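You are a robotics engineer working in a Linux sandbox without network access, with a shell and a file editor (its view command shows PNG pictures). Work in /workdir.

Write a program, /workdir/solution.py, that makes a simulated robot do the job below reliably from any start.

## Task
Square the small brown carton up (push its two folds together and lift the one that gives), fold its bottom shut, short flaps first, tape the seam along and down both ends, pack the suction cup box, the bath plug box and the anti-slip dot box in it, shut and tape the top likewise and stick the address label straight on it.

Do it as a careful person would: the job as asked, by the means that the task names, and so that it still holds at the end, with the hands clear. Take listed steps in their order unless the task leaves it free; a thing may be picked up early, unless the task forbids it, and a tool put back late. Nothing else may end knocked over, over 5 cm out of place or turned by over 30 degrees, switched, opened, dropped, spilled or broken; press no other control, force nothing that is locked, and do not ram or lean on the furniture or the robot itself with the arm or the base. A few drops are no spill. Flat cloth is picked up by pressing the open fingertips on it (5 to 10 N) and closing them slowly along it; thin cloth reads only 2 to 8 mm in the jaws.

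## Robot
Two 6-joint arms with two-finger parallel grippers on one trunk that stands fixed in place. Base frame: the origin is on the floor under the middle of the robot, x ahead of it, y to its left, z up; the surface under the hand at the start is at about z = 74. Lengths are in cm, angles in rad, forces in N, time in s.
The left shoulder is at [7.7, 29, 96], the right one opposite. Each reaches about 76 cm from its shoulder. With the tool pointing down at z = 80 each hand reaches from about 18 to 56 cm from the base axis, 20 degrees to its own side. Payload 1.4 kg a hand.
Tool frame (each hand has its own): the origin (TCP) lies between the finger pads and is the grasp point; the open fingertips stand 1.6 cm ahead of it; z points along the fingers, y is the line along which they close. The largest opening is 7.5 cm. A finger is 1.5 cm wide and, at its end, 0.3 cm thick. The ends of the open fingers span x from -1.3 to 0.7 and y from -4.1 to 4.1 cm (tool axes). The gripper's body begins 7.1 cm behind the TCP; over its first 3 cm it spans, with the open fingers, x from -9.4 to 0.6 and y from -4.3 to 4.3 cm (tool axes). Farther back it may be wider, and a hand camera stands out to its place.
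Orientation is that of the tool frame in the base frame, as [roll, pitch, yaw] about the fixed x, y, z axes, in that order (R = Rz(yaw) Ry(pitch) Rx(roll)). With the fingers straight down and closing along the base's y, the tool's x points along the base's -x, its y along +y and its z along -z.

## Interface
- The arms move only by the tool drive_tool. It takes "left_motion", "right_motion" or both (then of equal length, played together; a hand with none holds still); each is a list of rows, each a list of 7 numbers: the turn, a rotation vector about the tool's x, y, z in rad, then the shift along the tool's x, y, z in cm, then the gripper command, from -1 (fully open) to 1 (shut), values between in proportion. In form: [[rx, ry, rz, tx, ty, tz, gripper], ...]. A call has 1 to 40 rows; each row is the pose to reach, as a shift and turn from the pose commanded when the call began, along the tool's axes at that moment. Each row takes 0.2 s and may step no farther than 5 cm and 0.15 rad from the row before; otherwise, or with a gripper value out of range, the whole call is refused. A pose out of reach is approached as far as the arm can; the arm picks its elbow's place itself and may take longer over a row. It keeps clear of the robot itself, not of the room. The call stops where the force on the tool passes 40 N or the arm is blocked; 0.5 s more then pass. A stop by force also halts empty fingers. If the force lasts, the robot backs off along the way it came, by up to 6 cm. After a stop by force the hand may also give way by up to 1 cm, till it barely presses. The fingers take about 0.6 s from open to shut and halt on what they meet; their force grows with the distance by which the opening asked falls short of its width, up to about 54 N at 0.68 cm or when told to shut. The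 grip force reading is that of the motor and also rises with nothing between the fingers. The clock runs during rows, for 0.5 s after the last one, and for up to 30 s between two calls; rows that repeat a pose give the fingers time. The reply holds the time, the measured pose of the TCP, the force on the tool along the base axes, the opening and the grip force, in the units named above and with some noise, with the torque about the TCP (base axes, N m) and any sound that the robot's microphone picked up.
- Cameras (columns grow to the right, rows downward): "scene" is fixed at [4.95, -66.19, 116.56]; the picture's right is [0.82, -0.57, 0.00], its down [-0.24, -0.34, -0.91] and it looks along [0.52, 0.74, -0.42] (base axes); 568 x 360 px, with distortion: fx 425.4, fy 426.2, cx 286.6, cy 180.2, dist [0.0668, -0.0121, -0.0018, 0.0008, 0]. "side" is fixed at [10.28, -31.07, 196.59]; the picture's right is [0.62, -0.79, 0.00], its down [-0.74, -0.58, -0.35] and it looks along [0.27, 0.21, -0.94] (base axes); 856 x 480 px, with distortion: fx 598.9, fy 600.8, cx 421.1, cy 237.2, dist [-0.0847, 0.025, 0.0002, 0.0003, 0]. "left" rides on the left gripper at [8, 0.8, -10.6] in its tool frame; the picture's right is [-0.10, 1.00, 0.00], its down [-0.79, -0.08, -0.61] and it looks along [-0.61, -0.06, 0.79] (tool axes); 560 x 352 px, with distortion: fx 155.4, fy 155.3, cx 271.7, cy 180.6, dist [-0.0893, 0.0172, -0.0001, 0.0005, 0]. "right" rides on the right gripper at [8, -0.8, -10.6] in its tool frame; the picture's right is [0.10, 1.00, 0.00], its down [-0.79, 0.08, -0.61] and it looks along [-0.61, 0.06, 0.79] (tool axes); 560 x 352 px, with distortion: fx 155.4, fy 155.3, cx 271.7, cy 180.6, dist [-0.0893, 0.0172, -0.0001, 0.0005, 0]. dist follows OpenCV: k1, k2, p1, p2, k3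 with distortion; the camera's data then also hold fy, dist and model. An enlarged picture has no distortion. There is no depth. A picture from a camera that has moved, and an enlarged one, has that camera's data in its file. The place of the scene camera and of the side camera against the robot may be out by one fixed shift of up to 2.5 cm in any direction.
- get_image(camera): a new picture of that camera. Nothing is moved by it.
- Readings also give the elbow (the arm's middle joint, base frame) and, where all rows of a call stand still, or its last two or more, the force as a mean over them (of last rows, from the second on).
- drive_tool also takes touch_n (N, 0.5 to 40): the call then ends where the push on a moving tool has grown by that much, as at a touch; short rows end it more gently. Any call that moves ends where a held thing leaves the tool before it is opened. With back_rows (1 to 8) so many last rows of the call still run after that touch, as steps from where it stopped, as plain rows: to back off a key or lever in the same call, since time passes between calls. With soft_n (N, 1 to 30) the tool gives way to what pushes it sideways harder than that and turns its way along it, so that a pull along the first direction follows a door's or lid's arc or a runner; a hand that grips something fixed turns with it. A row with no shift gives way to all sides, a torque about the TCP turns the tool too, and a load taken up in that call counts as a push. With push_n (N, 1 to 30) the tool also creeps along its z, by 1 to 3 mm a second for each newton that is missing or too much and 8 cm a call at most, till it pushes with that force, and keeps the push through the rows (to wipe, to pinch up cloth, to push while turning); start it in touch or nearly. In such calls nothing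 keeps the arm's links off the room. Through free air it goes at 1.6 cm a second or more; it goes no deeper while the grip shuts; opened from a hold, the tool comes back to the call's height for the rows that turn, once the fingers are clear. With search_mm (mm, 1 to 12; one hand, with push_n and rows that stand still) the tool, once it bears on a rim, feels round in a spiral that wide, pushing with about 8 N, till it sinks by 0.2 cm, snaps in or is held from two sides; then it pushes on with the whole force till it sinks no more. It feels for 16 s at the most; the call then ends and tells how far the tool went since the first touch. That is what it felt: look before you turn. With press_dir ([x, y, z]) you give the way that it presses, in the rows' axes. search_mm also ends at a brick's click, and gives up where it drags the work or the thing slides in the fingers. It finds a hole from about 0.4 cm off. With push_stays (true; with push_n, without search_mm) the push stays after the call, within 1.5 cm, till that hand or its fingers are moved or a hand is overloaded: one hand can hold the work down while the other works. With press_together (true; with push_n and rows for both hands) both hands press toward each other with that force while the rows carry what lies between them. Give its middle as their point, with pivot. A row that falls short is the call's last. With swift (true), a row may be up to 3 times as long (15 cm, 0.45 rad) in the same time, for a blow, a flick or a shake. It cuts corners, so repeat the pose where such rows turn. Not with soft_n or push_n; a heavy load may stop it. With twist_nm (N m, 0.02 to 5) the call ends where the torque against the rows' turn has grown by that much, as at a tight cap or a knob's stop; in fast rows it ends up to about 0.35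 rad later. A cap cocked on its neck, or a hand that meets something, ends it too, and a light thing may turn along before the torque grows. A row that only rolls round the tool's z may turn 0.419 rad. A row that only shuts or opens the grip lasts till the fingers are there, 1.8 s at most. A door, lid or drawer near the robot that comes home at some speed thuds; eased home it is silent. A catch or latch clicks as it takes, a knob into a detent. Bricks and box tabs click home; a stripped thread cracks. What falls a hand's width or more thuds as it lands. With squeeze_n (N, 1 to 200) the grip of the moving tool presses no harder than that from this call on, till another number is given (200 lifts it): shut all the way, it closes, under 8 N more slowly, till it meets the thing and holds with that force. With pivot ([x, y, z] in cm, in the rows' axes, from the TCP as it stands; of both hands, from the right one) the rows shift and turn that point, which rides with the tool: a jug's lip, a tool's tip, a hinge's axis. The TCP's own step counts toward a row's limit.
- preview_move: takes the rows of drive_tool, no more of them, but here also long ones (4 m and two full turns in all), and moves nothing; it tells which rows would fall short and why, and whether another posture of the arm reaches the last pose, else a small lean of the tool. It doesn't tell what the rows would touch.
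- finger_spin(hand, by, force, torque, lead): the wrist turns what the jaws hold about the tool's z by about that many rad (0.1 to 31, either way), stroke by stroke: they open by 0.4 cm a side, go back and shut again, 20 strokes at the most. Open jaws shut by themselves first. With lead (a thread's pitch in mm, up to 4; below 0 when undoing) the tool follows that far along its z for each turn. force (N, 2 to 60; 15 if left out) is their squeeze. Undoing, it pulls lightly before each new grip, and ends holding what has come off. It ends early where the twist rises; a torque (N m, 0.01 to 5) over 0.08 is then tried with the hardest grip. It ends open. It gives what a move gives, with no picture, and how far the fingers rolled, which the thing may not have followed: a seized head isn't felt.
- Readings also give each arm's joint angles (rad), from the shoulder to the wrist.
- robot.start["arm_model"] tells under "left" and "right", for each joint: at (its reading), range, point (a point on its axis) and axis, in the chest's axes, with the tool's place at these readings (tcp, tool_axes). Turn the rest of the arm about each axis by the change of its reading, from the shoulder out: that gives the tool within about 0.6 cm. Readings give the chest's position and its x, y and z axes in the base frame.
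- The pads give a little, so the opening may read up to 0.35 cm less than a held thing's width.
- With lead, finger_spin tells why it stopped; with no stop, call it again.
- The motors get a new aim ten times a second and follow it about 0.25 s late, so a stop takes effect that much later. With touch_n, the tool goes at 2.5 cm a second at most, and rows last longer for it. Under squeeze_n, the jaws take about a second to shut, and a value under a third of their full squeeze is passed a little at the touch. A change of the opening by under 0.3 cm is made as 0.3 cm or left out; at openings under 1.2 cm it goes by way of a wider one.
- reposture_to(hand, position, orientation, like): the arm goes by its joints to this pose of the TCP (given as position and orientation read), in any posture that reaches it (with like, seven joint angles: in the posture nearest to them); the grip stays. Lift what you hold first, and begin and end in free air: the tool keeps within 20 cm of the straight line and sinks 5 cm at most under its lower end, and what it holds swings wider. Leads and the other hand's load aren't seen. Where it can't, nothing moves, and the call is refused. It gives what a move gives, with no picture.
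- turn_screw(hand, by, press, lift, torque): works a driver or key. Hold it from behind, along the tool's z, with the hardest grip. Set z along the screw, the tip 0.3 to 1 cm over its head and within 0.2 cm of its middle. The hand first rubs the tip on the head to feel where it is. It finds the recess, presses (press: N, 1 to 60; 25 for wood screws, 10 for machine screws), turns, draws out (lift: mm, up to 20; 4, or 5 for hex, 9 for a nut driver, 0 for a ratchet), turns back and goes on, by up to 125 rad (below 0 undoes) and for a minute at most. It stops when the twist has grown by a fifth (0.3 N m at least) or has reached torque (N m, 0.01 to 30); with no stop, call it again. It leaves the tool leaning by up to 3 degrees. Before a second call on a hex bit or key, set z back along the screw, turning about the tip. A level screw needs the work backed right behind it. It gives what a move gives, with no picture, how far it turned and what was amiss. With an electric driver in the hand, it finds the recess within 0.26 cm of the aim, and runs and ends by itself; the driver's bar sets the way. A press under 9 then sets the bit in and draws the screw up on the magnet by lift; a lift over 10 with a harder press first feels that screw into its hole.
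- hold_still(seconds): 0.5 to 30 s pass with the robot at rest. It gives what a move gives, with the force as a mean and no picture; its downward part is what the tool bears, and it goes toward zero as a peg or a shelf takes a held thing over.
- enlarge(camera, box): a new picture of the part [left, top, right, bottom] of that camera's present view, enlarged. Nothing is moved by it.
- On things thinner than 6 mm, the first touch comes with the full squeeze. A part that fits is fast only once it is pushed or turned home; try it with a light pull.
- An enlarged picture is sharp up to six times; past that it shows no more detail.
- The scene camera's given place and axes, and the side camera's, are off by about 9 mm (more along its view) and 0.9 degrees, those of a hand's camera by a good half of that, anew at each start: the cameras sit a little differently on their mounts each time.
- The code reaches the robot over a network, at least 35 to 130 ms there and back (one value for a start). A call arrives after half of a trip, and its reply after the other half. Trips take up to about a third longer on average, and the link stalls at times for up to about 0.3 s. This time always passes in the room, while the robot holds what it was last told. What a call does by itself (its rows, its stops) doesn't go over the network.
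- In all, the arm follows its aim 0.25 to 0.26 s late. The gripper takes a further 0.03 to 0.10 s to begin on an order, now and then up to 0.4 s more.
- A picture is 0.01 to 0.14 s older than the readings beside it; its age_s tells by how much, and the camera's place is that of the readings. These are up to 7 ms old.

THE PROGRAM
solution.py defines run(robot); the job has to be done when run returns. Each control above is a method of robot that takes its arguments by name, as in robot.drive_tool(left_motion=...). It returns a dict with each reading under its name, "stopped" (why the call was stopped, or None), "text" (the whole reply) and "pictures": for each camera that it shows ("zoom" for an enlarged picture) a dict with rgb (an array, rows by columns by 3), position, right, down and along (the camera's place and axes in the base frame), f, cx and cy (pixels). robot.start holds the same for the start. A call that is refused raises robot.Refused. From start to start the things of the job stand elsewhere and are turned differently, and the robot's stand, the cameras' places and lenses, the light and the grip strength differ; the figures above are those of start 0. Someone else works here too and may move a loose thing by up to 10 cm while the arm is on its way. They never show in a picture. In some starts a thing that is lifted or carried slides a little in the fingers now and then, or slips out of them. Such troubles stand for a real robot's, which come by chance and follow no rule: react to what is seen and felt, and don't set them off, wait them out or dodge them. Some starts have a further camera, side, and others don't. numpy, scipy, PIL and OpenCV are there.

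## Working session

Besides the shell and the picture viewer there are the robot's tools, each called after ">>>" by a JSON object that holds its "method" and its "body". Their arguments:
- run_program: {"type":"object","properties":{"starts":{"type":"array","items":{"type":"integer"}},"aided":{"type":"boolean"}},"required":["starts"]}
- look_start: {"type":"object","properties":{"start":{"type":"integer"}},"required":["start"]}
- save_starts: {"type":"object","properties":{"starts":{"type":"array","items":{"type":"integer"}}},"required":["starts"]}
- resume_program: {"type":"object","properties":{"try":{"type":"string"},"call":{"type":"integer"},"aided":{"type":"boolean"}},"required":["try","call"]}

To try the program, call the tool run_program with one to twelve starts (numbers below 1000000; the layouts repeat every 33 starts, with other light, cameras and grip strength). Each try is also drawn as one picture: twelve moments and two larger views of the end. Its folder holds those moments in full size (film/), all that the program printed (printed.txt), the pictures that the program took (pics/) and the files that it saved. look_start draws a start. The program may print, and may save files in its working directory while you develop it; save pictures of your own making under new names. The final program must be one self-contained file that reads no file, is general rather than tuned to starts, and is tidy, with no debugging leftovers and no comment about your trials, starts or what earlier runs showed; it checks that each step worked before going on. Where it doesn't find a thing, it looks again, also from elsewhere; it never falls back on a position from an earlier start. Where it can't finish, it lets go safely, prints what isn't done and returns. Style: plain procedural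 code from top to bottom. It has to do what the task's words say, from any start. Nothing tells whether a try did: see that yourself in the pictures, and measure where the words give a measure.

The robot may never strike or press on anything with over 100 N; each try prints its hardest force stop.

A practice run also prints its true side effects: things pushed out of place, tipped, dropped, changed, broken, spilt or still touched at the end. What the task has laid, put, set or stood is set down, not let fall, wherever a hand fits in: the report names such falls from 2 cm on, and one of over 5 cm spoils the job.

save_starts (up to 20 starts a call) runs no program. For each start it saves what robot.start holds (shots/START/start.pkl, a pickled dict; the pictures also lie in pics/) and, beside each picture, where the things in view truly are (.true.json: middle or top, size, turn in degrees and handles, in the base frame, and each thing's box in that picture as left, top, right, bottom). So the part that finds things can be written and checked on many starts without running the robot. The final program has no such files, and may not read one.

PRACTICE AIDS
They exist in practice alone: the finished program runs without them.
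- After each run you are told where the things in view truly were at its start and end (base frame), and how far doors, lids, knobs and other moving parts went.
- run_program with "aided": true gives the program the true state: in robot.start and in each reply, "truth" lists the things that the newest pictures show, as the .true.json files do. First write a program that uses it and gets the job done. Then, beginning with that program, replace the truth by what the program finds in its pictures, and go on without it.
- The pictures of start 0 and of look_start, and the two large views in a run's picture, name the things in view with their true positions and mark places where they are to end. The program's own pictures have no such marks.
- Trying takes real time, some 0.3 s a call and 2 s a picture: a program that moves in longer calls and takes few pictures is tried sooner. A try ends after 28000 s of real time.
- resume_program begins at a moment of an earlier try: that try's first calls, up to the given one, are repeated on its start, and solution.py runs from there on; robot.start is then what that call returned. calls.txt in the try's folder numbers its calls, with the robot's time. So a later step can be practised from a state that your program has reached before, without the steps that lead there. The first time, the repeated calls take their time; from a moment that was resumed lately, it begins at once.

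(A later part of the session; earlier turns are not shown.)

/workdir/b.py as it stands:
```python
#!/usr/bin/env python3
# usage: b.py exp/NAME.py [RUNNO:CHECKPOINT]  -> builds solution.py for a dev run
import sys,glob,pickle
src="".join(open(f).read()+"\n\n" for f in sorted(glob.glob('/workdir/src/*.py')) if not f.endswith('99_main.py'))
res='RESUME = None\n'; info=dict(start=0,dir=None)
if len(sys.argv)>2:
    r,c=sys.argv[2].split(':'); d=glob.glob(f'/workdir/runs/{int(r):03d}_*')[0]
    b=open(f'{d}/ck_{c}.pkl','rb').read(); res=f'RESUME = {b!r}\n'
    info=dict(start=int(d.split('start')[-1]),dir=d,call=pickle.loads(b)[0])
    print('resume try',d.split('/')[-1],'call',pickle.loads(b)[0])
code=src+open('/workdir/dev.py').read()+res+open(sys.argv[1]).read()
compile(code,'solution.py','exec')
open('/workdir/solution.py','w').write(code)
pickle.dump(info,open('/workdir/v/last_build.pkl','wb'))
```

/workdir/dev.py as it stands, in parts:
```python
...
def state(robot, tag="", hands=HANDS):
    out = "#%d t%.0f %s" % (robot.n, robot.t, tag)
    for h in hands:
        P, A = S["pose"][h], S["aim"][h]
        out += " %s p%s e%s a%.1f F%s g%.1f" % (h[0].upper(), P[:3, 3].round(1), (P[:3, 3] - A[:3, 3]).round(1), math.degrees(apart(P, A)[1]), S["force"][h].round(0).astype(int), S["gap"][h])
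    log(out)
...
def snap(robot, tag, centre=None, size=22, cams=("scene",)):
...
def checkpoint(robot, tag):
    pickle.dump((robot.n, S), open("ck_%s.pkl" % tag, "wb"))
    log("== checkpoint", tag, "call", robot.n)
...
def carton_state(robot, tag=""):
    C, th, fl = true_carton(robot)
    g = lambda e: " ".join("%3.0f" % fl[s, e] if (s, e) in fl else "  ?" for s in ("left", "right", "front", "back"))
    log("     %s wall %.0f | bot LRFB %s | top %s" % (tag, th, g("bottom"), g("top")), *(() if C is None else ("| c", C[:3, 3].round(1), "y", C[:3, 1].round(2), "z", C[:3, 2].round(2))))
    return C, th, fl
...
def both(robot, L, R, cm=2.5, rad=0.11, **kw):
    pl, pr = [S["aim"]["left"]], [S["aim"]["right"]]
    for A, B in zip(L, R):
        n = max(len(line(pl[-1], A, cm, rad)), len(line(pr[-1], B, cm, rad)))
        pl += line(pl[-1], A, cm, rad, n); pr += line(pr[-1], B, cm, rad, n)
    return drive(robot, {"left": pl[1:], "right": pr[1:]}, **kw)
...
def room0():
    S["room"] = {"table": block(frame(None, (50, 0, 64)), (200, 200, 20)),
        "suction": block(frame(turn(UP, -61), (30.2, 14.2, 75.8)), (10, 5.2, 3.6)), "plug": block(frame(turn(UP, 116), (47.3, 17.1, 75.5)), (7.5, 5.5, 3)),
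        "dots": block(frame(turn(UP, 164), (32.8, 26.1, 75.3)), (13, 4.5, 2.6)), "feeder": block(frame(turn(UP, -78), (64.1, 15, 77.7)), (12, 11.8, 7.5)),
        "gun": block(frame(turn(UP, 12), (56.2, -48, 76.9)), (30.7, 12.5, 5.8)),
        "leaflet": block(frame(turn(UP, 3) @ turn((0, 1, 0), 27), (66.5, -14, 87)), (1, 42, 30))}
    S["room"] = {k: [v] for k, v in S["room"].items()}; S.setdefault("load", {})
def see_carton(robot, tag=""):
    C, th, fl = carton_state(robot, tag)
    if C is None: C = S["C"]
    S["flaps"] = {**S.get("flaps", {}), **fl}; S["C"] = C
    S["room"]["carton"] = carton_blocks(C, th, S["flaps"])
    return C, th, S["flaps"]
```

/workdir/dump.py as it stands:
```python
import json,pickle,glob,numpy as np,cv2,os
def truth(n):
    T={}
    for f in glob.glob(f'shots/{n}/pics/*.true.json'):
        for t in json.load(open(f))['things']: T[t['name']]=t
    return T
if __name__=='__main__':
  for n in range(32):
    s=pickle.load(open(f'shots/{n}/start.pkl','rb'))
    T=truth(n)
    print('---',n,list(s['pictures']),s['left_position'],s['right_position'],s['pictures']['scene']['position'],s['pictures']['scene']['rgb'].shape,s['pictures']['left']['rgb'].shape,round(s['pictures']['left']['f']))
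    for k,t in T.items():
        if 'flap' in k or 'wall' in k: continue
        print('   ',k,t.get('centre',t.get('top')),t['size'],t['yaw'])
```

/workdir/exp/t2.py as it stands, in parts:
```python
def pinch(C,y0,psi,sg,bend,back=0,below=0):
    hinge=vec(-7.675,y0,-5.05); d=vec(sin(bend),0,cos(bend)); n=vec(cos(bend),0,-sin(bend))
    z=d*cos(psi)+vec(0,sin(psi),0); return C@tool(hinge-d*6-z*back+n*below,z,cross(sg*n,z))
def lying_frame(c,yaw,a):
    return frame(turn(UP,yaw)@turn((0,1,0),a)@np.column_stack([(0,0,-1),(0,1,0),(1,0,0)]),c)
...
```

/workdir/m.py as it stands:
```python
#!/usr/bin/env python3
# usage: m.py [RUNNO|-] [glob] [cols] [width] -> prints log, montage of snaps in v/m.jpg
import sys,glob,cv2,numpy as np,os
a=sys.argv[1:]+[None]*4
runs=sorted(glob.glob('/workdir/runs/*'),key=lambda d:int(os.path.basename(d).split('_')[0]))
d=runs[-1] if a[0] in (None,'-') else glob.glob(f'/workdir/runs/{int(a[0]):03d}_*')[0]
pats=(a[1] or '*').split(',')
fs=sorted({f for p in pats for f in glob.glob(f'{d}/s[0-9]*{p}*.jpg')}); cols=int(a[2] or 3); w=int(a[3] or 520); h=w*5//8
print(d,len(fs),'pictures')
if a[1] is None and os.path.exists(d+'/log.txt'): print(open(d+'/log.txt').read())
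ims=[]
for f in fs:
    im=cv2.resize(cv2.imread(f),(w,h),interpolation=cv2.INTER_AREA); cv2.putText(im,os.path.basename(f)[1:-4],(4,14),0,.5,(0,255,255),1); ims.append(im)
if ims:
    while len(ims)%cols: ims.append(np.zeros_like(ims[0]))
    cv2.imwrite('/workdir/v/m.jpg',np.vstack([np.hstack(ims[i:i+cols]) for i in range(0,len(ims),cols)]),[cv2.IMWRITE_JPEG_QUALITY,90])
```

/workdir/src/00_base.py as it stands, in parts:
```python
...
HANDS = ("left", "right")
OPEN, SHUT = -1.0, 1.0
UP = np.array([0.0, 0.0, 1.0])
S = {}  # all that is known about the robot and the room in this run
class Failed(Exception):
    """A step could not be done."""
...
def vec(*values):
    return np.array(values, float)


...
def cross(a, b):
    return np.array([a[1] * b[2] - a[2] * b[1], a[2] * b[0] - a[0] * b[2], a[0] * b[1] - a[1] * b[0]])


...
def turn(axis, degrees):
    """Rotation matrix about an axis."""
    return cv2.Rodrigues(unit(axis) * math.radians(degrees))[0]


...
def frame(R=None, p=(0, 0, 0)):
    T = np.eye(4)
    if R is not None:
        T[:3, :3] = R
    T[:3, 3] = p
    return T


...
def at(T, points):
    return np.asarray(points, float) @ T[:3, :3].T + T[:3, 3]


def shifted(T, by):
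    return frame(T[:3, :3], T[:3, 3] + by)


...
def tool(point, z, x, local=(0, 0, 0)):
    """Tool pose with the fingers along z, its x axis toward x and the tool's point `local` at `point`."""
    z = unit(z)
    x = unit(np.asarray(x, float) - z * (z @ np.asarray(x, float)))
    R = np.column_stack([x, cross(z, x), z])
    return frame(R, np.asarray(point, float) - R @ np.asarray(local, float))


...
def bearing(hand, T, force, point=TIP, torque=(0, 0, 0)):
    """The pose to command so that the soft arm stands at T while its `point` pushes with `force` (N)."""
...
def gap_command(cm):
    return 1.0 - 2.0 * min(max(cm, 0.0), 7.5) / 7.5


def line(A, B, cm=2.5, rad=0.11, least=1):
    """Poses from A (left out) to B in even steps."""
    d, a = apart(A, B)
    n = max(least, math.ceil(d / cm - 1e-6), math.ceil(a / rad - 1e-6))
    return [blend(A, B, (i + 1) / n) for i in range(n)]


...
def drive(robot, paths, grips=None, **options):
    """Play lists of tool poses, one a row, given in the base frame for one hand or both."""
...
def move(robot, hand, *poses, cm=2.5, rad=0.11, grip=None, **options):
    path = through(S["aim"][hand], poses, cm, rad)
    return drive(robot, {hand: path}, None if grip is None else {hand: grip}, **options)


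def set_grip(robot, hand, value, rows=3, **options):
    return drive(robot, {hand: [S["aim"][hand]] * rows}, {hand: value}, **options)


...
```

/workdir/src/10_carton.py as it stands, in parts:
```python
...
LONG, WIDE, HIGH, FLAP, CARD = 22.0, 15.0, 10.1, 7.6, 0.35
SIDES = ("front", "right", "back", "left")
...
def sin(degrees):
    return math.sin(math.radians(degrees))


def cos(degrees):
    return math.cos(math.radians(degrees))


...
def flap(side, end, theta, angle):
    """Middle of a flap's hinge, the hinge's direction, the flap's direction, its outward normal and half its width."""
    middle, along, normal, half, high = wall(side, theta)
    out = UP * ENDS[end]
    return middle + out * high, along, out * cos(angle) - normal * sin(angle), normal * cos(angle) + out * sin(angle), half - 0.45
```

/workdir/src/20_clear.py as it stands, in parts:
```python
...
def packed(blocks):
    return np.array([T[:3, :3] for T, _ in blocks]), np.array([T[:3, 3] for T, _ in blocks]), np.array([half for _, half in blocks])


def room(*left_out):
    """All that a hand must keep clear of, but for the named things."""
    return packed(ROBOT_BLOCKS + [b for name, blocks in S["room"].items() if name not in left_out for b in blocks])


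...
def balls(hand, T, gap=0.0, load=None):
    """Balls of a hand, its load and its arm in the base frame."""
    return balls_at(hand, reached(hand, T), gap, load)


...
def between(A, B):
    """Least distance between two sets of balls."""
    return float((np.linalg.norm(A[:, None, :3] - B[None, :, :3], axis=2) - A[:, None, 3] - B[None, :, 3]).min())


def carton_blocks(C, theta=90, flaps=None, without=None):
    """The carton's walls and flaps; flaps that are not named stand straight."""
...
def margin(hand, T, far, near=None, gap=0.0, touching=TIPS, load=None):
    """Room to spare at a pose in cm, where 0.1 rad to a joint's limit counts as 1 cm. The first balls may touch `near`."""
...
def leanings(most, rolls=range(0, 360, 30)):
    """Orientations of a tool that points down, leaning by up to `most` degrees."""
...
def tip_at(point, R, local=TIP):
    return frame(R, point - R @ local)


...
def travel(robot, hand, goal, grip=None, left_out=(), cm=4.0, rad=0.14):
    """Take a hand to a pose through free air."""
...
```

>>> {"method": "resume_program", "body": {"try": "027_start0", "call": 41, "aided": true}}

```text
start 0: the program ran to its end; ended at 125 s after 20 calls; force stops 0; side effects: order carton back bottom is still touched; order carton front bottom is still touched; picture: runs/028_start0/film.png
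truly, at the start (base frame, cm): suction cup box middle [30.2, 14.2, 75.8], turned -61.0 degrees; small brown carton inside top [39.8, -7.0, 81.8], turned -87.0 degrees; bath plug box middle [47.3, 17.1, 75.5], turned 116.0 degrees; anti-slip dot box middle [32.8, 26.1, 75.3], turned 164.0 degrees; address label middle [60.8, 14.3, 81.5], turned -78.0 degrees; small brown carton left bottom flap middle [35.6, -3.7, 74.8], turned to 0.0 degrees (shut 90.0, open 0.0); small brown carton front bottom flap middle [35.4, -7.3, 74.2], turned to 0.0 degrees (shut 90.0, open 0.0); small brown carton back bottom flap middle [36.1, -22.2, 75.1], turned to 0.0 degrees (shut 90.0, open 0.0); small brown carton left wall middle [44.1, -3.3, 74.8], turned to 2.0 degrees (shut 90.0, open 0.0); small brown carton right bottom flap middle [36.6, -25.7, 74.4], turned to -0.0 degrees (shut 90.0, open 0.0); small brown carton back wall middle [44.9, -21.8, 75.1], turned to 178.0 degrees (shut 90.0, open 0.0); small brown carton right wall middle [45.1, -25.3, 74.4], turned to 2.0 degrees (shut 90.0, open 0.0); small brown carton left top flap middle [52.6, -2.9, 74.8], turned to 0.0 degrees (shut 90.0, open 0.0); small brown carton front top flap middle [53.1, -6.4, 74.2], turned to 0.0 degrees (shut 90.0, open 0.0); small brown carton back top flap middle [53.8, -21.4, 75.1], turned to 0.0 degrees (shut 90.0, open 0.0); label feeder middle [64.1, 15.0, 77.7], turned -78.0 degrees
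truly, at the end (base frame, cm): small brown carton middle [29.2, -16.5, 91.9], turned -53.0 degrees; suction cup box middle [30.2, 14.2, 75.8], turned -61.0 degrees; small brown carton inside top [35.6, -11.7, 95.7], turned -53.0 degrees; bath plug box middle [47.3, 17.1, 75.5], turned 116.0 degrees; anti-slip dot box middle [32.8, 26.1, 75.3], turned 164.0 degrees; address label middle [60.8, 14.3, 81.5], turned -78.0 degrees; small brown carton back bottom flap middle [41.8, -6.9, 99.5], turned to 3.3 degrees (shut 90.0, open 0.0); small brown carton front bottom flap middle [29.9, -16.0, 100.8], turned to 2.4 degrees (shut 90.0, open 0.0); small brown carton back wall middle [41.4, -7.2, 90.7], turned to 89.3 degrees (shut 90.0, open 0.0); small brown carton left bottom flap middle [31.0, -5.0, 98.2], turned to 55.1 degrees (shut 90.0, open 0.0); small brown carton right bottom flap middle [41.4, -19.1, 99.3], turned to 27.0 degrees (shut 90.0, open 0.0); small brown carton front top flap middle [28.6, -16.8, 83.1], turned to 0.6 degrees (shut 90.0, open 0.0); small brown carton left wall middle [28.6, -2.8, 91.4], turned to 90.7 degrees (shut 90.0, open 0.0); small brown carton right wall middle [41.9, -20.8, 91.2], turned to 90.7 degrees (shut 90.0, open 0.0); small brown carton left top flap middle [28.0, -3.2, 82.9], turned to -0.0 degrees (shut 90.0, open 0.0); small brown carton back top flap middle [40.8, -7.6, 81.8], turned to -0.3 degrees (shut 90.0, open 0.0)
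truly, parts that move: small brown carton left bottom flap turns from 90 (shut) to 0 (open) degrees: 0 at the start, 0 to 103.7 on the way, 55.1 at the end; small brown carton front bottom flap turns from 90 (shut) to 0 (open) degrees: 0 at the start, -4.3 to 3.3 on the way, 2.4 at the end; small brown carton back bottom flap turns from 90 (shut) to 0 (open) degrees: 0 at the start, -12.1 to 3.3 on the way, 3.3 at the end; small brown carton left wall turns from 90 (shut) to 0 (open) degrees: 2 at the start, 2 to 90.7 on the way, 90.7 at the end; small brown carton right bottom flap turns from 90 (shut) to 0 (open) degrees: -0 at the start, -0 to 53.6 on the way, 27 at the end; small brown carton back wall turns from 90 (shut) to 0 (open) degrees: 178 at the start, 89.3 to 178 on the way, 89.3 at the end; small brown carton right wall turns from 90 (shut) to 0 (open) degrees: 2 at the start, 2 to 90.7 on the way, 90.7 at the end; small brown carton left top flap turns from 90 (shut) to 0 (open) degrees: 0 at the start, 0 to 0 on the way, -0 at the end
```

```bash
cd /workdir && ./m.py
```

```text
/workdir/runs/028_start0 6 pictures
      wall 84 | bot LRFB  -0  -0   1   1 | top  -0  -0   ?   0 | c [ 40.8 -13.8  86.6] y [-0.76  0.65 -0.  ] z [ 0. -0. -1.]
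! pair 0.40 ('left', 'right') [-0.   -0.71 -0.71] [ 0.5   0.61 -0.61] [ 0.13  0.22 -0.97] [ 0.51 -0.85 -0.13] (np.float64(0.25537450150432406), np.float64(1.1951733989554065), 1.7382458536834928)
#45 t94 a45 L p[33.9 -7.3 97.1] e[-1.1  0.9  0.3] a1.9 F[-4  5  3] g0.0 R p[ 47.9 -19.8  98.1] e[ 1.5 -1.2  0.9] a4.0 F[ 3 -2  3] g0.0
      wall 82 | bot LRFB  32  26  -2  -2 | top  -0  -0   1   ? | c [ 40.5 -13.5  86.6] y [-0.76  0.65 -0.  ] z [ 0. -0. -1.]
#46 t96 a90 L p[35.7 -9.3 94.4] e[-0.7  0.2  1.7] a0.7 F[-2  3  4] g0.0 R p[ 48.2 -18.5  95.4] e[ 3.1 -1.2  2.2] a8.0 F[ 6 -2  5] g0.0
      wall 85 | bot LRFB  64  47  -4  -2 | top  -0  -0   2   ? | c [ 40.3 -13.9  86.6] y [-0.78  0.63  0.  ] z [ 0.  0. -1.]
#47 t98 a145 L p[35.9 -9.5 90. ] e[ 1.1 -1.5  2.1] a5.2 F[ 1 -1  3] g0.0 R p[ 50.2 -18.9  92.7] e[ 3.6 -0.   4.4] a10.6 F[ 2 -1  9] g0.0
      wall 89 | bot LRFB 104  54  -2  -1 | top  -0  -0   1   ? | c [ 39.8 -13.5  86.6] y [-0.79  0.61  0.  ] z [-0. -0. -1.]
      wall 87 | bot LRFB  55  27  -1   1 | top   ?  -0   1   0 | c [ 35.5 -11.   86.6] y [-0.64  0.77 -0.  ] z [-0. -0. -1.]
== checkpoint left call 51
! pair 1.72 ('back', 'front') [-0.   -0.71 -0.71] [-0.5   0.61 -0.61] [ 0.61  0.35 -0.71] [-0.78  0.13 -0.61] (np.float64(1.2965140343526014), np.float64(2.9637048404387993), 3.13021088366205)
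#55 t118 a45 L p[43.3 -5.7 97.5] e[4.7 2.  0.4] a9.2 F[10  4  2] g0.0 R p[ 28.8 -15.3  95.3] e[-2.6 -1.7 -1.8] a7.0 F[-7 -7  5] g0.0
      wall 89 | bot LRFB  55  27   3   2 | top  -0   ?  -1   1 | c [ 36.7 -11.2  86.6] y [-0.55  0.84  0.  ] z [-0.  0. -1.]
#56 t119 a90 L p[46.6 -6.  97.1] e[9.5 3.  4. ] a20.6 F[12 11 11] g0.0 R p[ 30.7 -14.   93.2] e[-2.1 -1.6  0. ] a5.1 F[-15 -11  13] g0.0
      wall 89 | bot LRFB  55  27   3   3 | top  -0   ?  -8   9 | c [ 39.3 -10.7  86.6] y [-0.46  0.89  0.  ] z [-0. -0. -1.]
#57 t120 a100 L p[47.2 -5.9 97. ] e[10.   3.   4.9] a21.9 F[13 11  9] g0.0 R p[ 31.  -13.7  92.4] e[-1.8 -1.3  0.3] a3.8 F[-16 -10  13] g0.0
      wall 89 | bot LRFB  55  27   3   3 | top  -0  -0 -11   ? | c [ 39.8 -10.6  86.5] y [-0.45  0.89 -0.  ] z [-0. -0. -1.]
      wall 91 | bot LRFB  55  27   2   3 | top  -0   ?   1  -0 | c [ 35.3 -11.8  91.3] y [-0.59  0.8   0.01] z [-0.07 -0.04 -1.  ]
== checkpoint front call 61
real time 36 s, calls 61, sim 124 s
```

View /workdir/v/m.jpg

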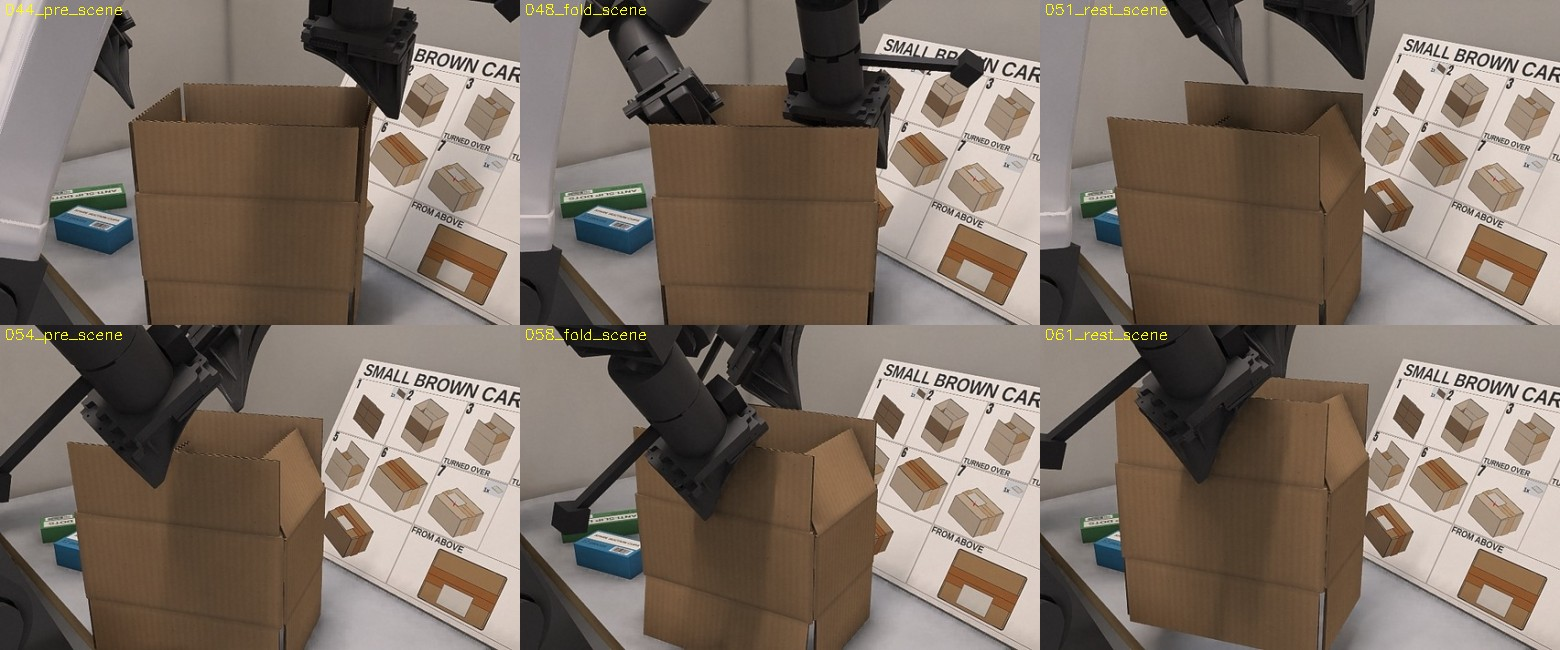

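```bash
cd /workdir && cat > exp/_fold.py <<'E'
def arc(C, th, side, end, a, r=5.6, along=0, off=0.3):
    hinge, d, out, n, _ = flap(side, end, th, a)
    return at(C, hinge + out * r + n * off + d * along), C[:3, :3] @ n
def choose_pair(C, th, end, sides, keys, rest):
    best = []; far = room("carton")
    near = [packed(carton_blocks(C, th, {**rest, (sides[0], end): a, (sides[1], end): a})) for a in keys]
    order = sorted(sides, key=lambda s: -(arc(C, th, s, end, 0)[0] @ vec(0.2, 1, 0)))
    for along in (-3.5, -1.5, 0, 1.5, 3.5):
        options = {}
        for hand, side in zip(HANDS, order):
            o = []
            pts = [arc(C, th, side, end, a, along=along, off=0.8)[0] for a in keys]; p0 = arc(C, th, side, end, 0, along=along, off=2.5)[0]
            for R in leanings(30):
                m = margin(hand, tip_at(p0, R), far)
                for p, nb in zip(pts[::-1], near[::-1]):
                    if m < 0: break
                    m = min(m, 0.7 + margin(hand, tip_at(p, R), far, nb))
                if m > 0: o.append((m, R))
            o.sort(key=lambda e: -e[0])
            options[hand] = [(m, R, [balls(hand, tip_at(p, R)) for p in pts]) for m, R in o[:15]]
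        for ml, Rl, Bl in options["left"]:
            for mr, Rr, Br in options["right"]:
                gap = min(between(a[4:], b[4:]) for a, b in zip(Bl, Br))
                best.append((min(ml, mr, gap / 2) + 0.1 * (ml + mr) - 0.05 * abs(along), order, Rl, Rr, along, ml, mr, gap))
    b = max(best, key=lambda e: e[0]); log("! pair", b[0], b[1], b[2][:, 2], b[2][:, 0], b[3][:, 2], b[3][:, 0], np.array(b[4:]))
    return dict(zip(HANDS, b[1])), dict(zip(HANDS, b[2:4])), b[4]
def fold_pair(robot, end, sides, keys, stages, force):
    C, th, rest = see_carton(robot)
    who, R, along = choose_pair(C, th, end, sides, keys, rest)
    def P(h, a, f=0, off=0.3):
        p, n = arc(C, th, who[h], end, a, along=along, off=off)
        return bearing(h, tip_at(p, R[h]), -n * f)
    for h in HANDS:
        travel(robot, h, P(h, 0, 0, 2.5), SHUT)
    snap(robot, "pre", size=28)
    for st in stages:
        both(robot, *[[P(h, a, force * min(1, (a + 5) / 25)) for a in st] for h in HANDS], cm=1)
        state(robot, "a%d" % st[-1]); carton_state(robot)
    snap(robot, "fold", size=28)
    return P
E
cat > exp/f2.py <<'E'
def experiment(robot):
    room0()
    C, th, _ = carton_state(robot)
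    S["dev_centre"] = vec(41, -12, 90)
    c0, yaw0 = C[:3, 3], math.degrees(math.atan2(C[1, 2], C[0, 2]))
    def box(t):
        a = np.interp(t, (0, .9, 1), (0, 88, 88))
        h = 12.65 * sin(a) + 7.85 * cos(a) + np.interp(t, (0, .2, .9, 1), (0, 1.2, 1.2, -0.3))
        k = min(1, t * 1.4); u = np.interp(t, (0, .3, .9), (0, .1, 1))
        return lying_frame((c0[0] + (39 - c0[0]) * k, c0[1] + (-10 - c0[1]) * k, 74 + h), yaw0 + (22 - yaw0) * u, a)
    g = (0, -12, 1)
    see_carton(robot); travel(robot, "right", pinch(C, *g, 20, 5, 1), gap_command(6))
    move(robot, "right", pinch(C, *g, 20, 0, 1))
    drive(robot, {"right": line(S["aim"]["right"], pinch(C, *g, 20), least=5)}, {"right": SHUT})
    move(robot, "right", *[bearing("right", pinch(box(t), *g, np.interp(t, (0, .25), (20, 0))), UP * 1) for t in np.linspace(.05, 1, 20)], cm=2, rad=.1)
    set_grip(robot, "right", gap_command(3))
    move(robot, "right", pinch(box(1), *g, -12, 4))
    see_carton(robot); checkpoint(robot, "up")
    P = fold_pair(robot, "bottom", ("left", "right"), (0, 45, 90, 135), ((0, 15, 30, 45), (60, 75, 90), (105, 120, 135), (145,)), 5)
    both(robot, *[[P(h, a) for a in (130, 110, 90, 70)] for h in HANDS], cm=1.5)
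    both(robot, *[[shifted(S["aim"][h], UP * 3)] for h in HANDS])
    see_carton(robot); snap(robot, "rest", size=28); checkpoint(robot, "short")
    P = fold_pair(robot, "bottom", ("front", "back"), (0, 45, 90), ((0, 15, 30, 45), (60, 75, 90), (100,)), 7)
    checkpoint(robot, "shut")
    both(robot, *[[P(h, a) for a in (75, 60, 45, 30)] + [P(h, 30, 0, 2)] for h in HANDS], cm=1.5)
    see_carton(robot); snap(robot, "rest", size=28); checkpoint(robot, "long")
E
(cat exp/_fold.py; sed -n 1,5p exp/t2.py; cat exp/f2.py) > /tmp/e.py; ./b.py /tmp/e.py 25:square
cat > /tmp/c.py <<'E'
import glob
for f in sorted(glob.glob('src/*.py')): exec(open(f).read())
exec(open('dev.py').read()); room0(); exec(open('/tmp/e.py').read())
log=print
for yaw in (0,10,22,35):
    C=lying_frame((39,-10,86.65),yaw,90)
    choose_pair(C,86,"bottom",("left","right"),(0,45,90,135),{})
    choose_pair(C,86,"bottom",("front","back"),(0,45,90),{("left","bottom"):90,("right","bottom"):90})
E
time python3 /tmp/c.py; ./dry.py | head -5
```

```text
resume try 025_start0 call 27
! pair 1.8598427747203605 ['left', 'right'] [-0.   -0.5  -0.87] [-0.5   0.75 -0.43] [ 0.25  0.43 -0.87] [-0.81 -0.4  -0.43] [-1.5   1.61  1.63  4.18]
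! pair 0.28924767541869206 ['back', 'front'] [ 0.25 -0.43 -0.87] [-0.53 -0.81  0.25] [ 0.5  -0.   -0.87] [-0. -1.  0.] [ 0.    1.49  3.14 -0.35]
! pair 1.9031566344926356 ['left', 'right'] [-0.   -0.5  -0.87] [-0.5   0.75 -0.43] [ 0.25  0.43 -0.87] [-0.81 -0.4  -0.43] [-1.5   1.7   1.64  4.26]
! pair -0.18022601845725517 ['back', 'front'] [ 0.25 -0.43 -0.87] [-0.53 -0.81  0.25] [ 0.43  0.25 -0.87] [ 0.5  -0.87  0.  ] [ 0.    1.94  3.53 -1.45]
! pair 1.7603313757359653 ['left', 'right'] [ 0.43 -0.25 -0.87] [-0.9  -0.06 -0.43] [ 0.25  0.43 -0.87] [-0.43 -0.75 -0.5 ] [0.   1.45 1.6  3.44]
! pair 1.269877281872206 ['back', 'front'] [-0.   -0.5  -0.87] [-0.5  -0.75  0.43] [ 0.43  0.25 -0.87] [ 0.81 -0.53  0.25] [3.5  2.34 3.22 1.78]
! pair 1.5222372398130262 ['left', 'right'] [-0.   -0.5  -0.87] [ 0.87  0.43 -0.25] [ 0.13  0.22 -0.97] [ 0.51 -0.85 -0.13] [1.5  1.25 2.21 2.58]
! pair 1.4495494916409468 ['back', 'front'] [ 0.25 -0.43 -0.87] [-0.81  0.4  -0.43] [ 0.43  0.25 -0.87] [-0.5   0.87  0.  ] [1.5  2.47 3.44 1.87]
Traceback (most recent call last):
  File "solution.py", line 516, in run
    experiment(robot)
    ~~~~~~~~~~^^^^^^^
  File "solution.py", line 648, in experiment
real	0m8.343s
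user	0m8.290s
sys	0m0.124s
```

```bash
cd /workdir && sed -i 's/for m, R in o\[:15\]/for m, R in o[:15 if len(keys) > 3 else 70]/; s/for R in leanings(30):/for R in leanings(30 if len(keys) > 3 else 45):/; s/for along in (-3.5, -1.5, 0, 1.5, 3.5):/for along in (-3.5, -1.5, 0, 1.5, 3.5) if len(keys) > 3 else (0,):/; s/for a, b in zip(Bl, Br))/for a, b in zip(Bl[-2:], Br[-2:]))/' exp/_fold.py; (cat exp/_fold.py; sed -n 1,5p exp/t2.py; cat exp/f2.py) > /tmp/e.py; ./b.py /tmp/e.py 25:square; ./dry.py | grep drive
```

```text
resume try 025_start0 call 27
```

>>> {"method": "resume_program", "body": {"try": "025_start0", "call": 27, "aided": true}}

```text
start 0: the program ran to its end; ended at 72 s after 3 calls; force stops 0; side effects: order carton back bottom is still touched; picture: runs/029_start0/film.png
truly, at the start (base frame, cm): suction cup box middle [30.2, 14.2, 75.8], turned -61.0 degrees; small brown carton inside top [39.8, -7.0, 81.8], turned -87.0 degrees; bath plug box middle [47.3, 17.1, 75.5], turned 116.0 degrees; anti-slip dot box middle [32.8, 26.1, 75.3], turned 164.0 degrees; address label middle [60.8, 14.3, 81.5], turned -78.0 degrees; small brown carton left bottom flap middle [35.6, -3.7, 74.8], turned to 0.0 degrees (shut 90.0, open 0.0); small brown carton front bottom flap middle [35.4, -7.3, 74.2], turned to 0.0 degrees (shut 90.0, open 0.0); small brown carton back bottom flap middle [36.1, -22.2, 75.1], turned to 0.0 degrees (shut 90.0, open 0.0); small brown carton left wall middle [44.1, -3.3, 74.8], turned to 2.0 degrees (shut 90.0, open 0.0); small brown carton right bottom flap middle [36.6, -25.7, 74.4], turned to -0.0 degrees (shut 90.0, open 0.0); small brown carton back wall middle [44.9, -21.8, 75.1], turned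 to 178.0 degrees (shut 90.0, open 0.0); small brown carton right wall middle [45.1, -25.3, 74.4], turned to 2.0 degrees (shut 90.0, open 0.0); small brown carton left top flap middle [52.6, -2.9, 74.8], turned to 0.0 degrees (shut 90.0, open 0.0); small brown carton front top flap middle [53.1, -6.4, 74.2], turned to 0.0 degrees (shut 90.0, open 0.0); small brown carton back top flap middle [53.8, -21.4, 75.1], turned to 0.0 degrees (shut 90.0, open 0.0); label feeder middle [64.1, 15.0, 77.7], turned -78.0 degrees
truly, at the end (base frame, cm): small brown carton middle [44.2, -17.9, 74.5], turned -82.0 degrees; suction cup box middle [30.2, 14.2, 75.8], turned -61.0 degrees; small brown carton inside top [40.3, -18.5, 82.5], turned -82.0 degrees; bath plug box middle [47.3, 17.1, 75.5], turned 116.0 degrees; anti-slip dot box middle [32.8, 26.1, 75.3], turned 164.0 degrees; address label middle [60.8, 14.3, 81.5], turned -78.0 degrees; small brown carton back bottom flap middle [36.8, -20.1, 91.3], turned to -12.8 degrees (shut 90.0, open 0.0); small brown carton back wall middle [45.4, -18.9, 89.8], turned to 94.5 degrees (shut 90.0, open 0.0); small brown carton right bottom flap middle [38.0, -30.7, 82.7], turned to -0.0 degrees (shut 90.0, open 0.0); small brown carton left bottom flap middle [34.8, -8.5, 82.8], turned to -0.0 degrees (shut 90.0, open 0.0); small brown carton front bottom flap middle [35.4, -19.2, 75.2], turned to 0.7 degrees (shut 90.0, open 0.0); small brown carton right wall middle [46.4, -29.5, 82.2], turned to 85.5 degrees (shut 90.0, open 0.0); small brown carton left wall middle [43.2, -7.3, 82.2], turned to 85.5 degrees (shut 90.0, open 0.0); small brown carton back top flap middle [54.2, -17.6, 89.2], turned to 0.0 degrees (shut 90.0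, open 0.0); small brown carton right top flap middle [54.8, -28.3, 81.6], turned to -0.0 degrees (shut 90.0, open 0.0); small brown carton left top flap middle [51.6, -6.1, 81.6], turned to -0.0 degrees (shut 90.0, open 0.0)
truly, parts that move: small brown carton left bottom flap turns from 90 (shut) to 0 (open) degrees: 0 at the start, 0 to 0 on the way, -0 at the end; small brown carton front bottom flap turns from 90 (shut) to 0 (open) degrees: 0 at the start, 0 to 0.7 on the way, 0.7 at the end; small brown carton back bottom flap turns from 90 (shut) to 0 (open) degrees: 0 at the start, -12.8 to 0 on the way, -12.8 at the end; small brown carton left wall turns from 90 (shut) to 0 (open) degrees: 2 at the start, 2 to 86.8 on the way, 85.5 at the end; small brown carton right bottom flap turns from 90 (shut) to 0 (open) degrees: -0 at the start, -0 to -0 on the way, -0 at the end; small brown carton back wall turns from 90 (shut) to 0 (open) degrees: 178 at the start, 93.2 to 178 on the way, 94.5 at the end; small brown carton right wall turns from 90 (shut) to 0 (open) degrees: 2 at the start, 2 to 86.8 on the way, 85.5 at the end; small brown carton left top flap turns from 90 (shut) to 0 (open) degrees: 0 at the start, 0 to 0 on the way, -0 at the end
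```

```bash
cd /workdir && ./m.py
```

```text
/workdir/runs/029_start0 0 pictures
      wall 87 | bot LRFB  -0  -0   ?   0 | top  -0  -0   ?  -0 | c [ 44.5 -18.7  81.8] y [-0.15  0.99  0.  ] z [ 0.99  0.15 -0.  ]
      wall 87 | bot LRFB  -0  -0   ?   0 | top  -0  -0   ?  -0 | c [ 44.5 -18.7  81.8] y [-0.15  0.99  0.  ] z [ 0.99  0.15 -0.  ]
Traceback (most recent call last):
  File "solution.py", line 516, in run
    experiment(robot)
    ~~~~~~~~~~^^^^^^^
  File "solution.py", line 648, in experiment
    move(robot, "right", *[bearing("right", pinch(box(t), *g, np.interp(t, (0, .25), (20, 0))), UP * 1) for t in np.linspace(.05, 1, 20)], cm=2, rad=.1)
                           ~~~~~~~^^^^^^^^^^^^^^^^^^^^^^^^^^^^^^^^^^^^^^^^^^^^^^^^^^^^^^^^^^^^^^^^^^^^^
  File "solution.py", line 158, in bearing
    q = reached(hand, T)
  File "solution.py", line 130, in reached
    raise Failed("a pose is out of the %s arm's reach" % hand)
<run_path>.Failed: a pose is out of the right arm's reach

real time 8 s, calls 30, sim 72 s
```

View /workdir/v/m.jpg

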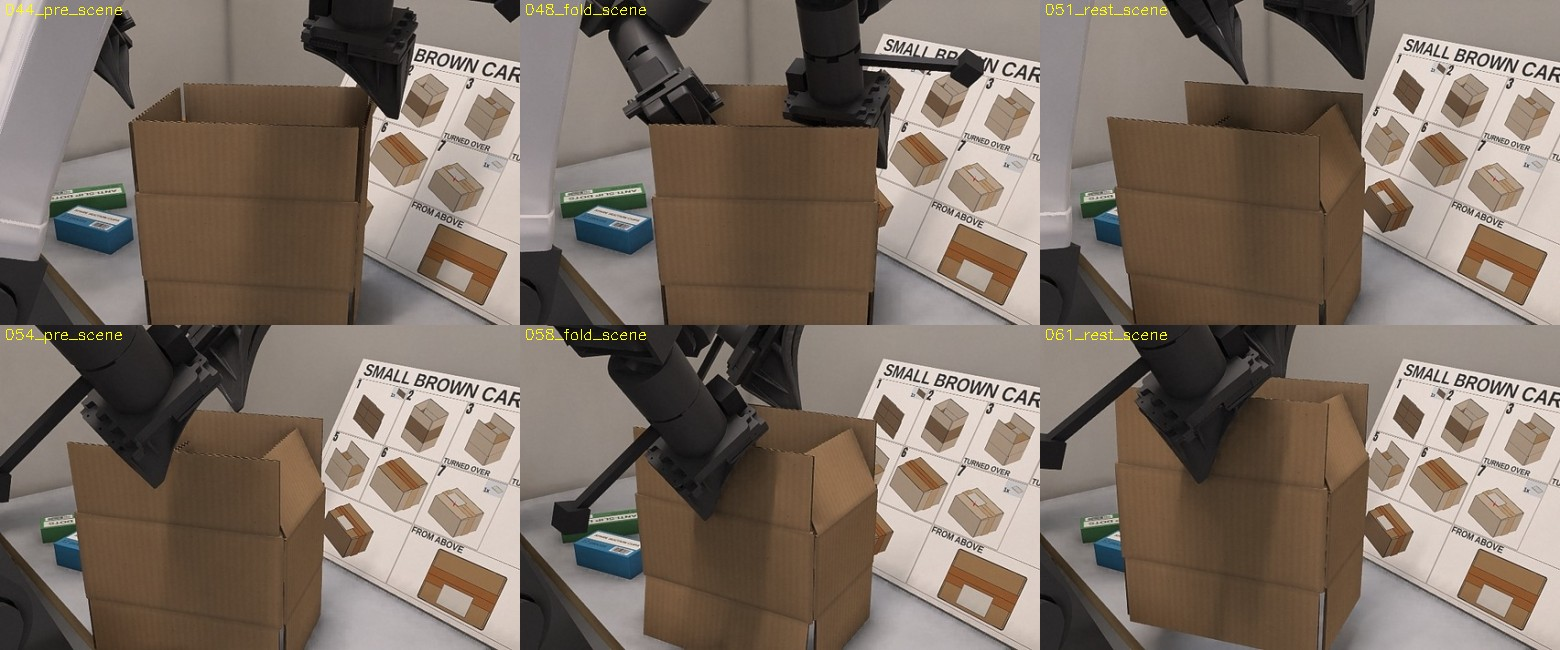

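```bash
cd /workdir && cat > src/50_turn.py <<'E'
# ---------------------------------------------------------------- standing the carton up

REACH = HIGH / 2 + FLAP  # from the carton's middle to the edge of a straight flap


def yaw_of(v):
    return math.degrees(math.atan2(v[1], v[0]))


def tilted(place, yaw, tilt, low=REACH):
    """Frame of a carton that is raised from lying (0) to standing (90) about its long axis, with its lowest edge at `place`'s height.

    Its z points to the end that gets to stand on the table, `low` from the middle."""
    R = turn(UP, yaw) @ turn((0, 1, 0), tilt) @ np.column_stack([-UP, (0, 1, 0), (1, 0, 0)])
    return frame(R, place + UP * (low * sin(tilt) + (WIDE / 2 + CARD) * cos(tilt)))


def flap_grip(C, grip, bend=0.0, back=0.0, under=0.0):
    """Tool pose that pinches the upper long flap at the near end of a lying carton, bent outward by `bend`."""
    along, slant, sign = grip
    inward, normal = vec(sin(bend), 0, cos(bend)), vec(cos(bend), 0, -sin(bend))
    z = inward * cos(slant) + vec(0, sin(slant), 0)
    hinge = vec(-(WIDE + CARD) / 2, along, -HIGH / 2)
    return C @ tool(hinge - inward * 5.8 - z * back + normal * under, z, cross(sign * normal, z))


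def raising(C, place, yaw, low, t):
    """Where the carton is at the share t of its way from lying at C to standing at a place."""
    tilt = 84 * min(t / 0.9, 1)
    start = vec(C[0, 3], C[1, 3], place[2])
    first = yaw_of(C[:3, 2])
    hover = np.interp(t, (0, 0.2, 0.9, 1), (0, 1.5, 1.5, -0.2))
    return tilted(start + (place - start) * min(1, t * 1.4) + UP * hover, first + (yaw - first) * np.interp(t, (0, 0.3, 0.9), (0, 0.1, 1)), tilt, low)


def plan_raising(C, theta, low, goals):
    """Hand, grip, bend and goal with the most room to spare; goals are (place, yaw, worth)."""
    far, best = room("carton"), (0.0, None)
    far_flaps = {} if low == REACH else {(side, "top"): 90 for side in SIDES}

    def spare(hand, C, T, bend, gap):
        near = packed(carton_blocks(C, theta, far_flaps, ("back", "bottom")))
        return margin(hand, T, far, near, gap, 0)

    for hand in HANDS:
        for grip in [(along, slant, sign) for along in (0, -3.5, 3.5) for slant in (0, -15, 15, -30, 30) for sign in (1, -1)]:
            for bend in (15, 25, 35, 45):
                worth = min(2.0, spare(hand, C, flap_grip(C, grip, bend, 0, 1), bend, 6.0), spare(hand, C, flap_grip(C, grip, bend, 4, 1), bend, 6.0) + 0.5)
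                if worth > 0.6:
                    break
            for place, yaw, liking in goals:
                bonus = liking - bend / 40 - abs(grip[1]) / 100
                least = worth
                for t in (1, 0.9, 0.7, 0.45, 0.25):
                    if least < 0.3 or least + bonus + 5 <= best[0]:
                        break
                    B = raising(C, place, yaw, low, t)
                    least = min(least, spare(hand, B, flap_grip(B, grip), 0, 0.4))
                if least >= 0.3 and least + bonus + 5 > best[0]:
                    best = least + bonus + 5, (hand, grip, bend, place, yaw)
    if best[1] is None:
        raise Failed("no way to stand the carton up is in reach")
    return best[1]


def raise_carton(robot, C, theta, low, goals):
    """Stand a lying carton up by the upper flap of its near end."""
    hand, grip, bend, place, yaw = plan_raising(C, theta, low, goals)
    travel(robot, hand, flap_grip(C, grip, bend, 4, 1), gap_command(6))
    move(robot, hand, flap_grip(C, grip, bend, 0, 1))
    drive(robot, {hand: line(S["aim"][hand], flap_grip(C, grip, bend), least=5)}, {hand: SHUT})
    way = [flap_grip(raising(C, place, yaw, low, t), grip, bend * max(0, 1 - 4 * t)) for t in np.linspace(0.05, 1, 20)]
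    move(robot, hand, *[bearing(hand, T, UP) for T in way], cm=2, rad=0.1)
    set_grip(robot, hand, gap_command(2.0))
    set_grip(robot, hand, gap_command(6.0))
    return hand, grip, bend, place, yaw
E
cat > exp/f2.py <<'E'
def experiment(robot):
    room0()
    C, th, _ = see_carton(robot)
    S["dev_centre"] = vec(41, -12, 90)
    log("!", raise_carton(robot, C, th, REACH, [(vec(x, y, 74), yaw, -abs(yaw - 25) / 20) for x in (38, 41) for y in (-10, -15) for yaw in (15, 25, 35, 45)]))
    see_carton(robot); checkpoint(robot, "up")
    P = fold_pair(robot, "bottom", ("left", "right"), (0, 45, 90, 135), ((0, 15, 30, 45), (60, 75, 90), (105, 120, 135), (145,)), 5)
    both(robot, *[[P(h, a) for a in (130, 110, 90, 70)] for h in HANDS], cm=1.5)
    both(robot, *[[shifted(S["aim"][h], UP * 3)] for h in HANDS])
    see_carton(robot); snap(robot, "rest", size=28); checkpoint(robot, "short")
    P = fold_pair(robot, "bottom", ("front", "back"), (0, 45, 90), ((0, 15, 30, 45), (60, 75, 90), (100,)), 7)
    checkpoint(robot, "shut")
    both(robot, *[[P(h, a) for a in (75, 60, 45, 30)] + [P(h, 30, 0, 2)] for h in HANDS], cm=1.5)
    see_carton(robot); snap(robot, "rest", size=28); checkpoint(robot, "long")
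E
cat exp/_fold.py exp/f2.py > /tmp/e.py; ./b.py /tmp/e.py 25:square; time ./dry.py | tail -12; grep '^!' /tmp/dry/log.txt
```

```text
resume try 025_start0 call 27
    ~~~~~~~~~~^^^^^^^
  File "solution.py", line 713, in experiment
    P = fold_pair(robot, "bottom", ("left", "right"), (0, 45, 90, 135), ((0, 15, 30, 45), (60, 75, 90), (105, 120, 135), (145,)), 5)
  File "solution.py", line 695, in fold_pair
    who, R, along = choose_pair(C, th, end, sides, keys, rest)
                    ~~~~~~~~~~~^^^^^^^^^^^^^^^^^^^^^^^^^^^^^^^
  File "solution.py", line 691, in choose_pair
    b = max(best, key=lambda e: e[0]); log("! pair", b[0], b[1], b[2][:, 2], b[2][:, 0], b[3][:, 2], b[3][:, 0], np.array(b[4:]))
ValueError: max() iterable argument is empty

real time 1 s, calls 33, sim 13 s

! ('right', (-3.5, -15, 1), 25, array([ 38., -15.,  74.]), 25)
real	0m2.284s
user	0m2.291s
sys	0m0.113s
```

>>> {"method": "resume_program", "body": {"try": "025_start0", "call": 27, "aided": true}}

```text
start 0: the program ran to its end; ended at 97 s after 17 calls; force stops 0; side effects: order carton left is still touched; order carton back bottom is still touched; picture: runs/030_start0/film.png
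truly, at the start (base frame, cm): suction cup box middle [30.2, 14.2, 75.8], turned -61.0 degrees; small brown carton inside top [39.8, -7.0, 81.8], turned -87.0 degrees; bath plug box middle [47.3, 17.1, 75.5], turned 116.0 degrees; anti-slip dot box middle [32.8, 26.1, 75.3], turned 164.0 degrees; address label middle [60.8, 14.3, 81.5], turned -78.0 degrees; small brown carton left bottom flap middle [35.6, -3.7, 74.8], turned to 0.0 degrees (shut 90.0, open 0.0); small brown carton front bottom flap middle [35.4, -7.3, 74.2], turned to 0.0 degrees (shut 90.0, open 0.0); small brown carton back bottom flap middle [36.1, -22.2, 75.1], turned to 0.0 degrees (shut 90.0, open 0.0); small brown carton left wall middle [44.1, -3.3, 74.8], turned to 2.0 degrees (shut 90.0, open 0.0); small brown carton right bottom flap middle [36.6, -25.7, 74.4], turned to -0.0 degrees (shut 90.0, open 0.0); small brown carton back wall middle [44.9, -21.8, 75.1], turned to 178.0 degrees (shut 90.0, open 0.0); small brown carton right wall middle [45.1, -25.3, 74.4], turned to 2.0 degrees (shut 90.0, open 0.0); small brown carton left top flap middle [52.6, -2.9, 74.8], turned to 0.0 degrees (shut 90.0, open 0.0); small brown carton front top flap middle [53.1, -6.4, 74.2], turned to 0.0 degrees (shut 90.0, open 0.0); small brown carton back top flap middle [53.8, -21.4, 75.1], turned to 0.0 degrees (shut 90.0, open 0.0); label feeder middle [64.1, 15.0, 77.7], turned -78.0 degrees
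truly, at the end (base frame, cm): small brown carton middle [32.7, -19.8, 90.3], turned -81.0 degrees; suction cup box middle [30.2, 14.2, 75.8], turned -61.0 degrees; small brown carton inside top [41.2, -20.0, 92.7], turned -81.0 degrees; bath plug box middle [47.3, 17.1, 75.5], turned 116.0 degrees; anti-slip dot box middle [32.8, 26.1, 75.3], turned 164.0 degrees; address label middle [60.8, 14.3, 81.5], turned -78.0 degrees; small brown carton left wall middle [37.7, -6.5, 96.6], turned to 110.1 degrees (shut 90.0, open 0.0); small brown carton back bottom flap middle [46.0, -16.4, 97.8], turned to 34.3 degrees (shut 90.0, open 0.0); small brown carton left bottom flap middle [39.7, -10.2, 103.9], turned to -10.1 degrees (shut 90.0, open 0.0); small brown carton left top flap middle [35.3, -2.3, 89.6], turned to -0.0 degrees (shut 90.0, open 0.0); small brown carton front bottom flap middle [35.2, -24.2, 97.6], turned to 0.4 degrees (shut 90.0, open 0.0); small brown carton right bottom flap middle [43.1, -29.2, 91.4], turned to -0.0 degrees (shut 90.0, open 0.0); small brown carton back wall middle [45.8, -11.7, 90.7], turned to 69.9 degrees (shut 90.0, open 0.0); small brown carton right wall middle [40.8, -25.0, 84.4], turned to 110.1 degrees (shut 90.0, open 0.0); small brown carton back top flap middle [43.4, -7.3, 83.4], turned to -1.5 degrees (shut 90.0, open 0.0); small brown carton front top flap middle [30.3, -15.4, 82.9], turned to 1.3 degrees (shut 90.0, open 0.0)
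truly, parts that move: small brown carton left bottom flap turns from 90 (shut) to 0 (open) degrees: 0 at the start, -14.2 to 0 on the way, -10.1 at the end; small brown carton front bottom flap turns from 90 (shut) to 0 (open) degrees: 0 at the start, 0 to 0.7 on the way, 0.4 at the end; small brown carton back bottom flap turns from 90 (shut) to 0 (open) degrees: 0 at the start, -17.2 to 52.3 on the way, 34.3 at the end; small brown carton left wall turns from 90 (shut) to 0 (open) degrees: 2 at the start, 2 to 110.1 on the way, 110.1 at the end; small brown carton right bottom flap turns from 90 (shut) to 0 (open) degrees: -0 at the start, -0 to -0 on the way, -0 at the end; small brown carton back wall turns from 90 (shut) to 0 (open) degrees: 178 at the start, 69.9 to 178 on the way, 69.9 at the end; small brown carton right wall turns from 90 (shut) to 0 (open) degrees: 2 at the start, 2 to 110.1 on the way, 110.1 at the end; small brown carton left top flap turns from 90 (shut) to 0 (open) degrees: 0 at the start, 0 to 0 on the way, -0 at the end
```

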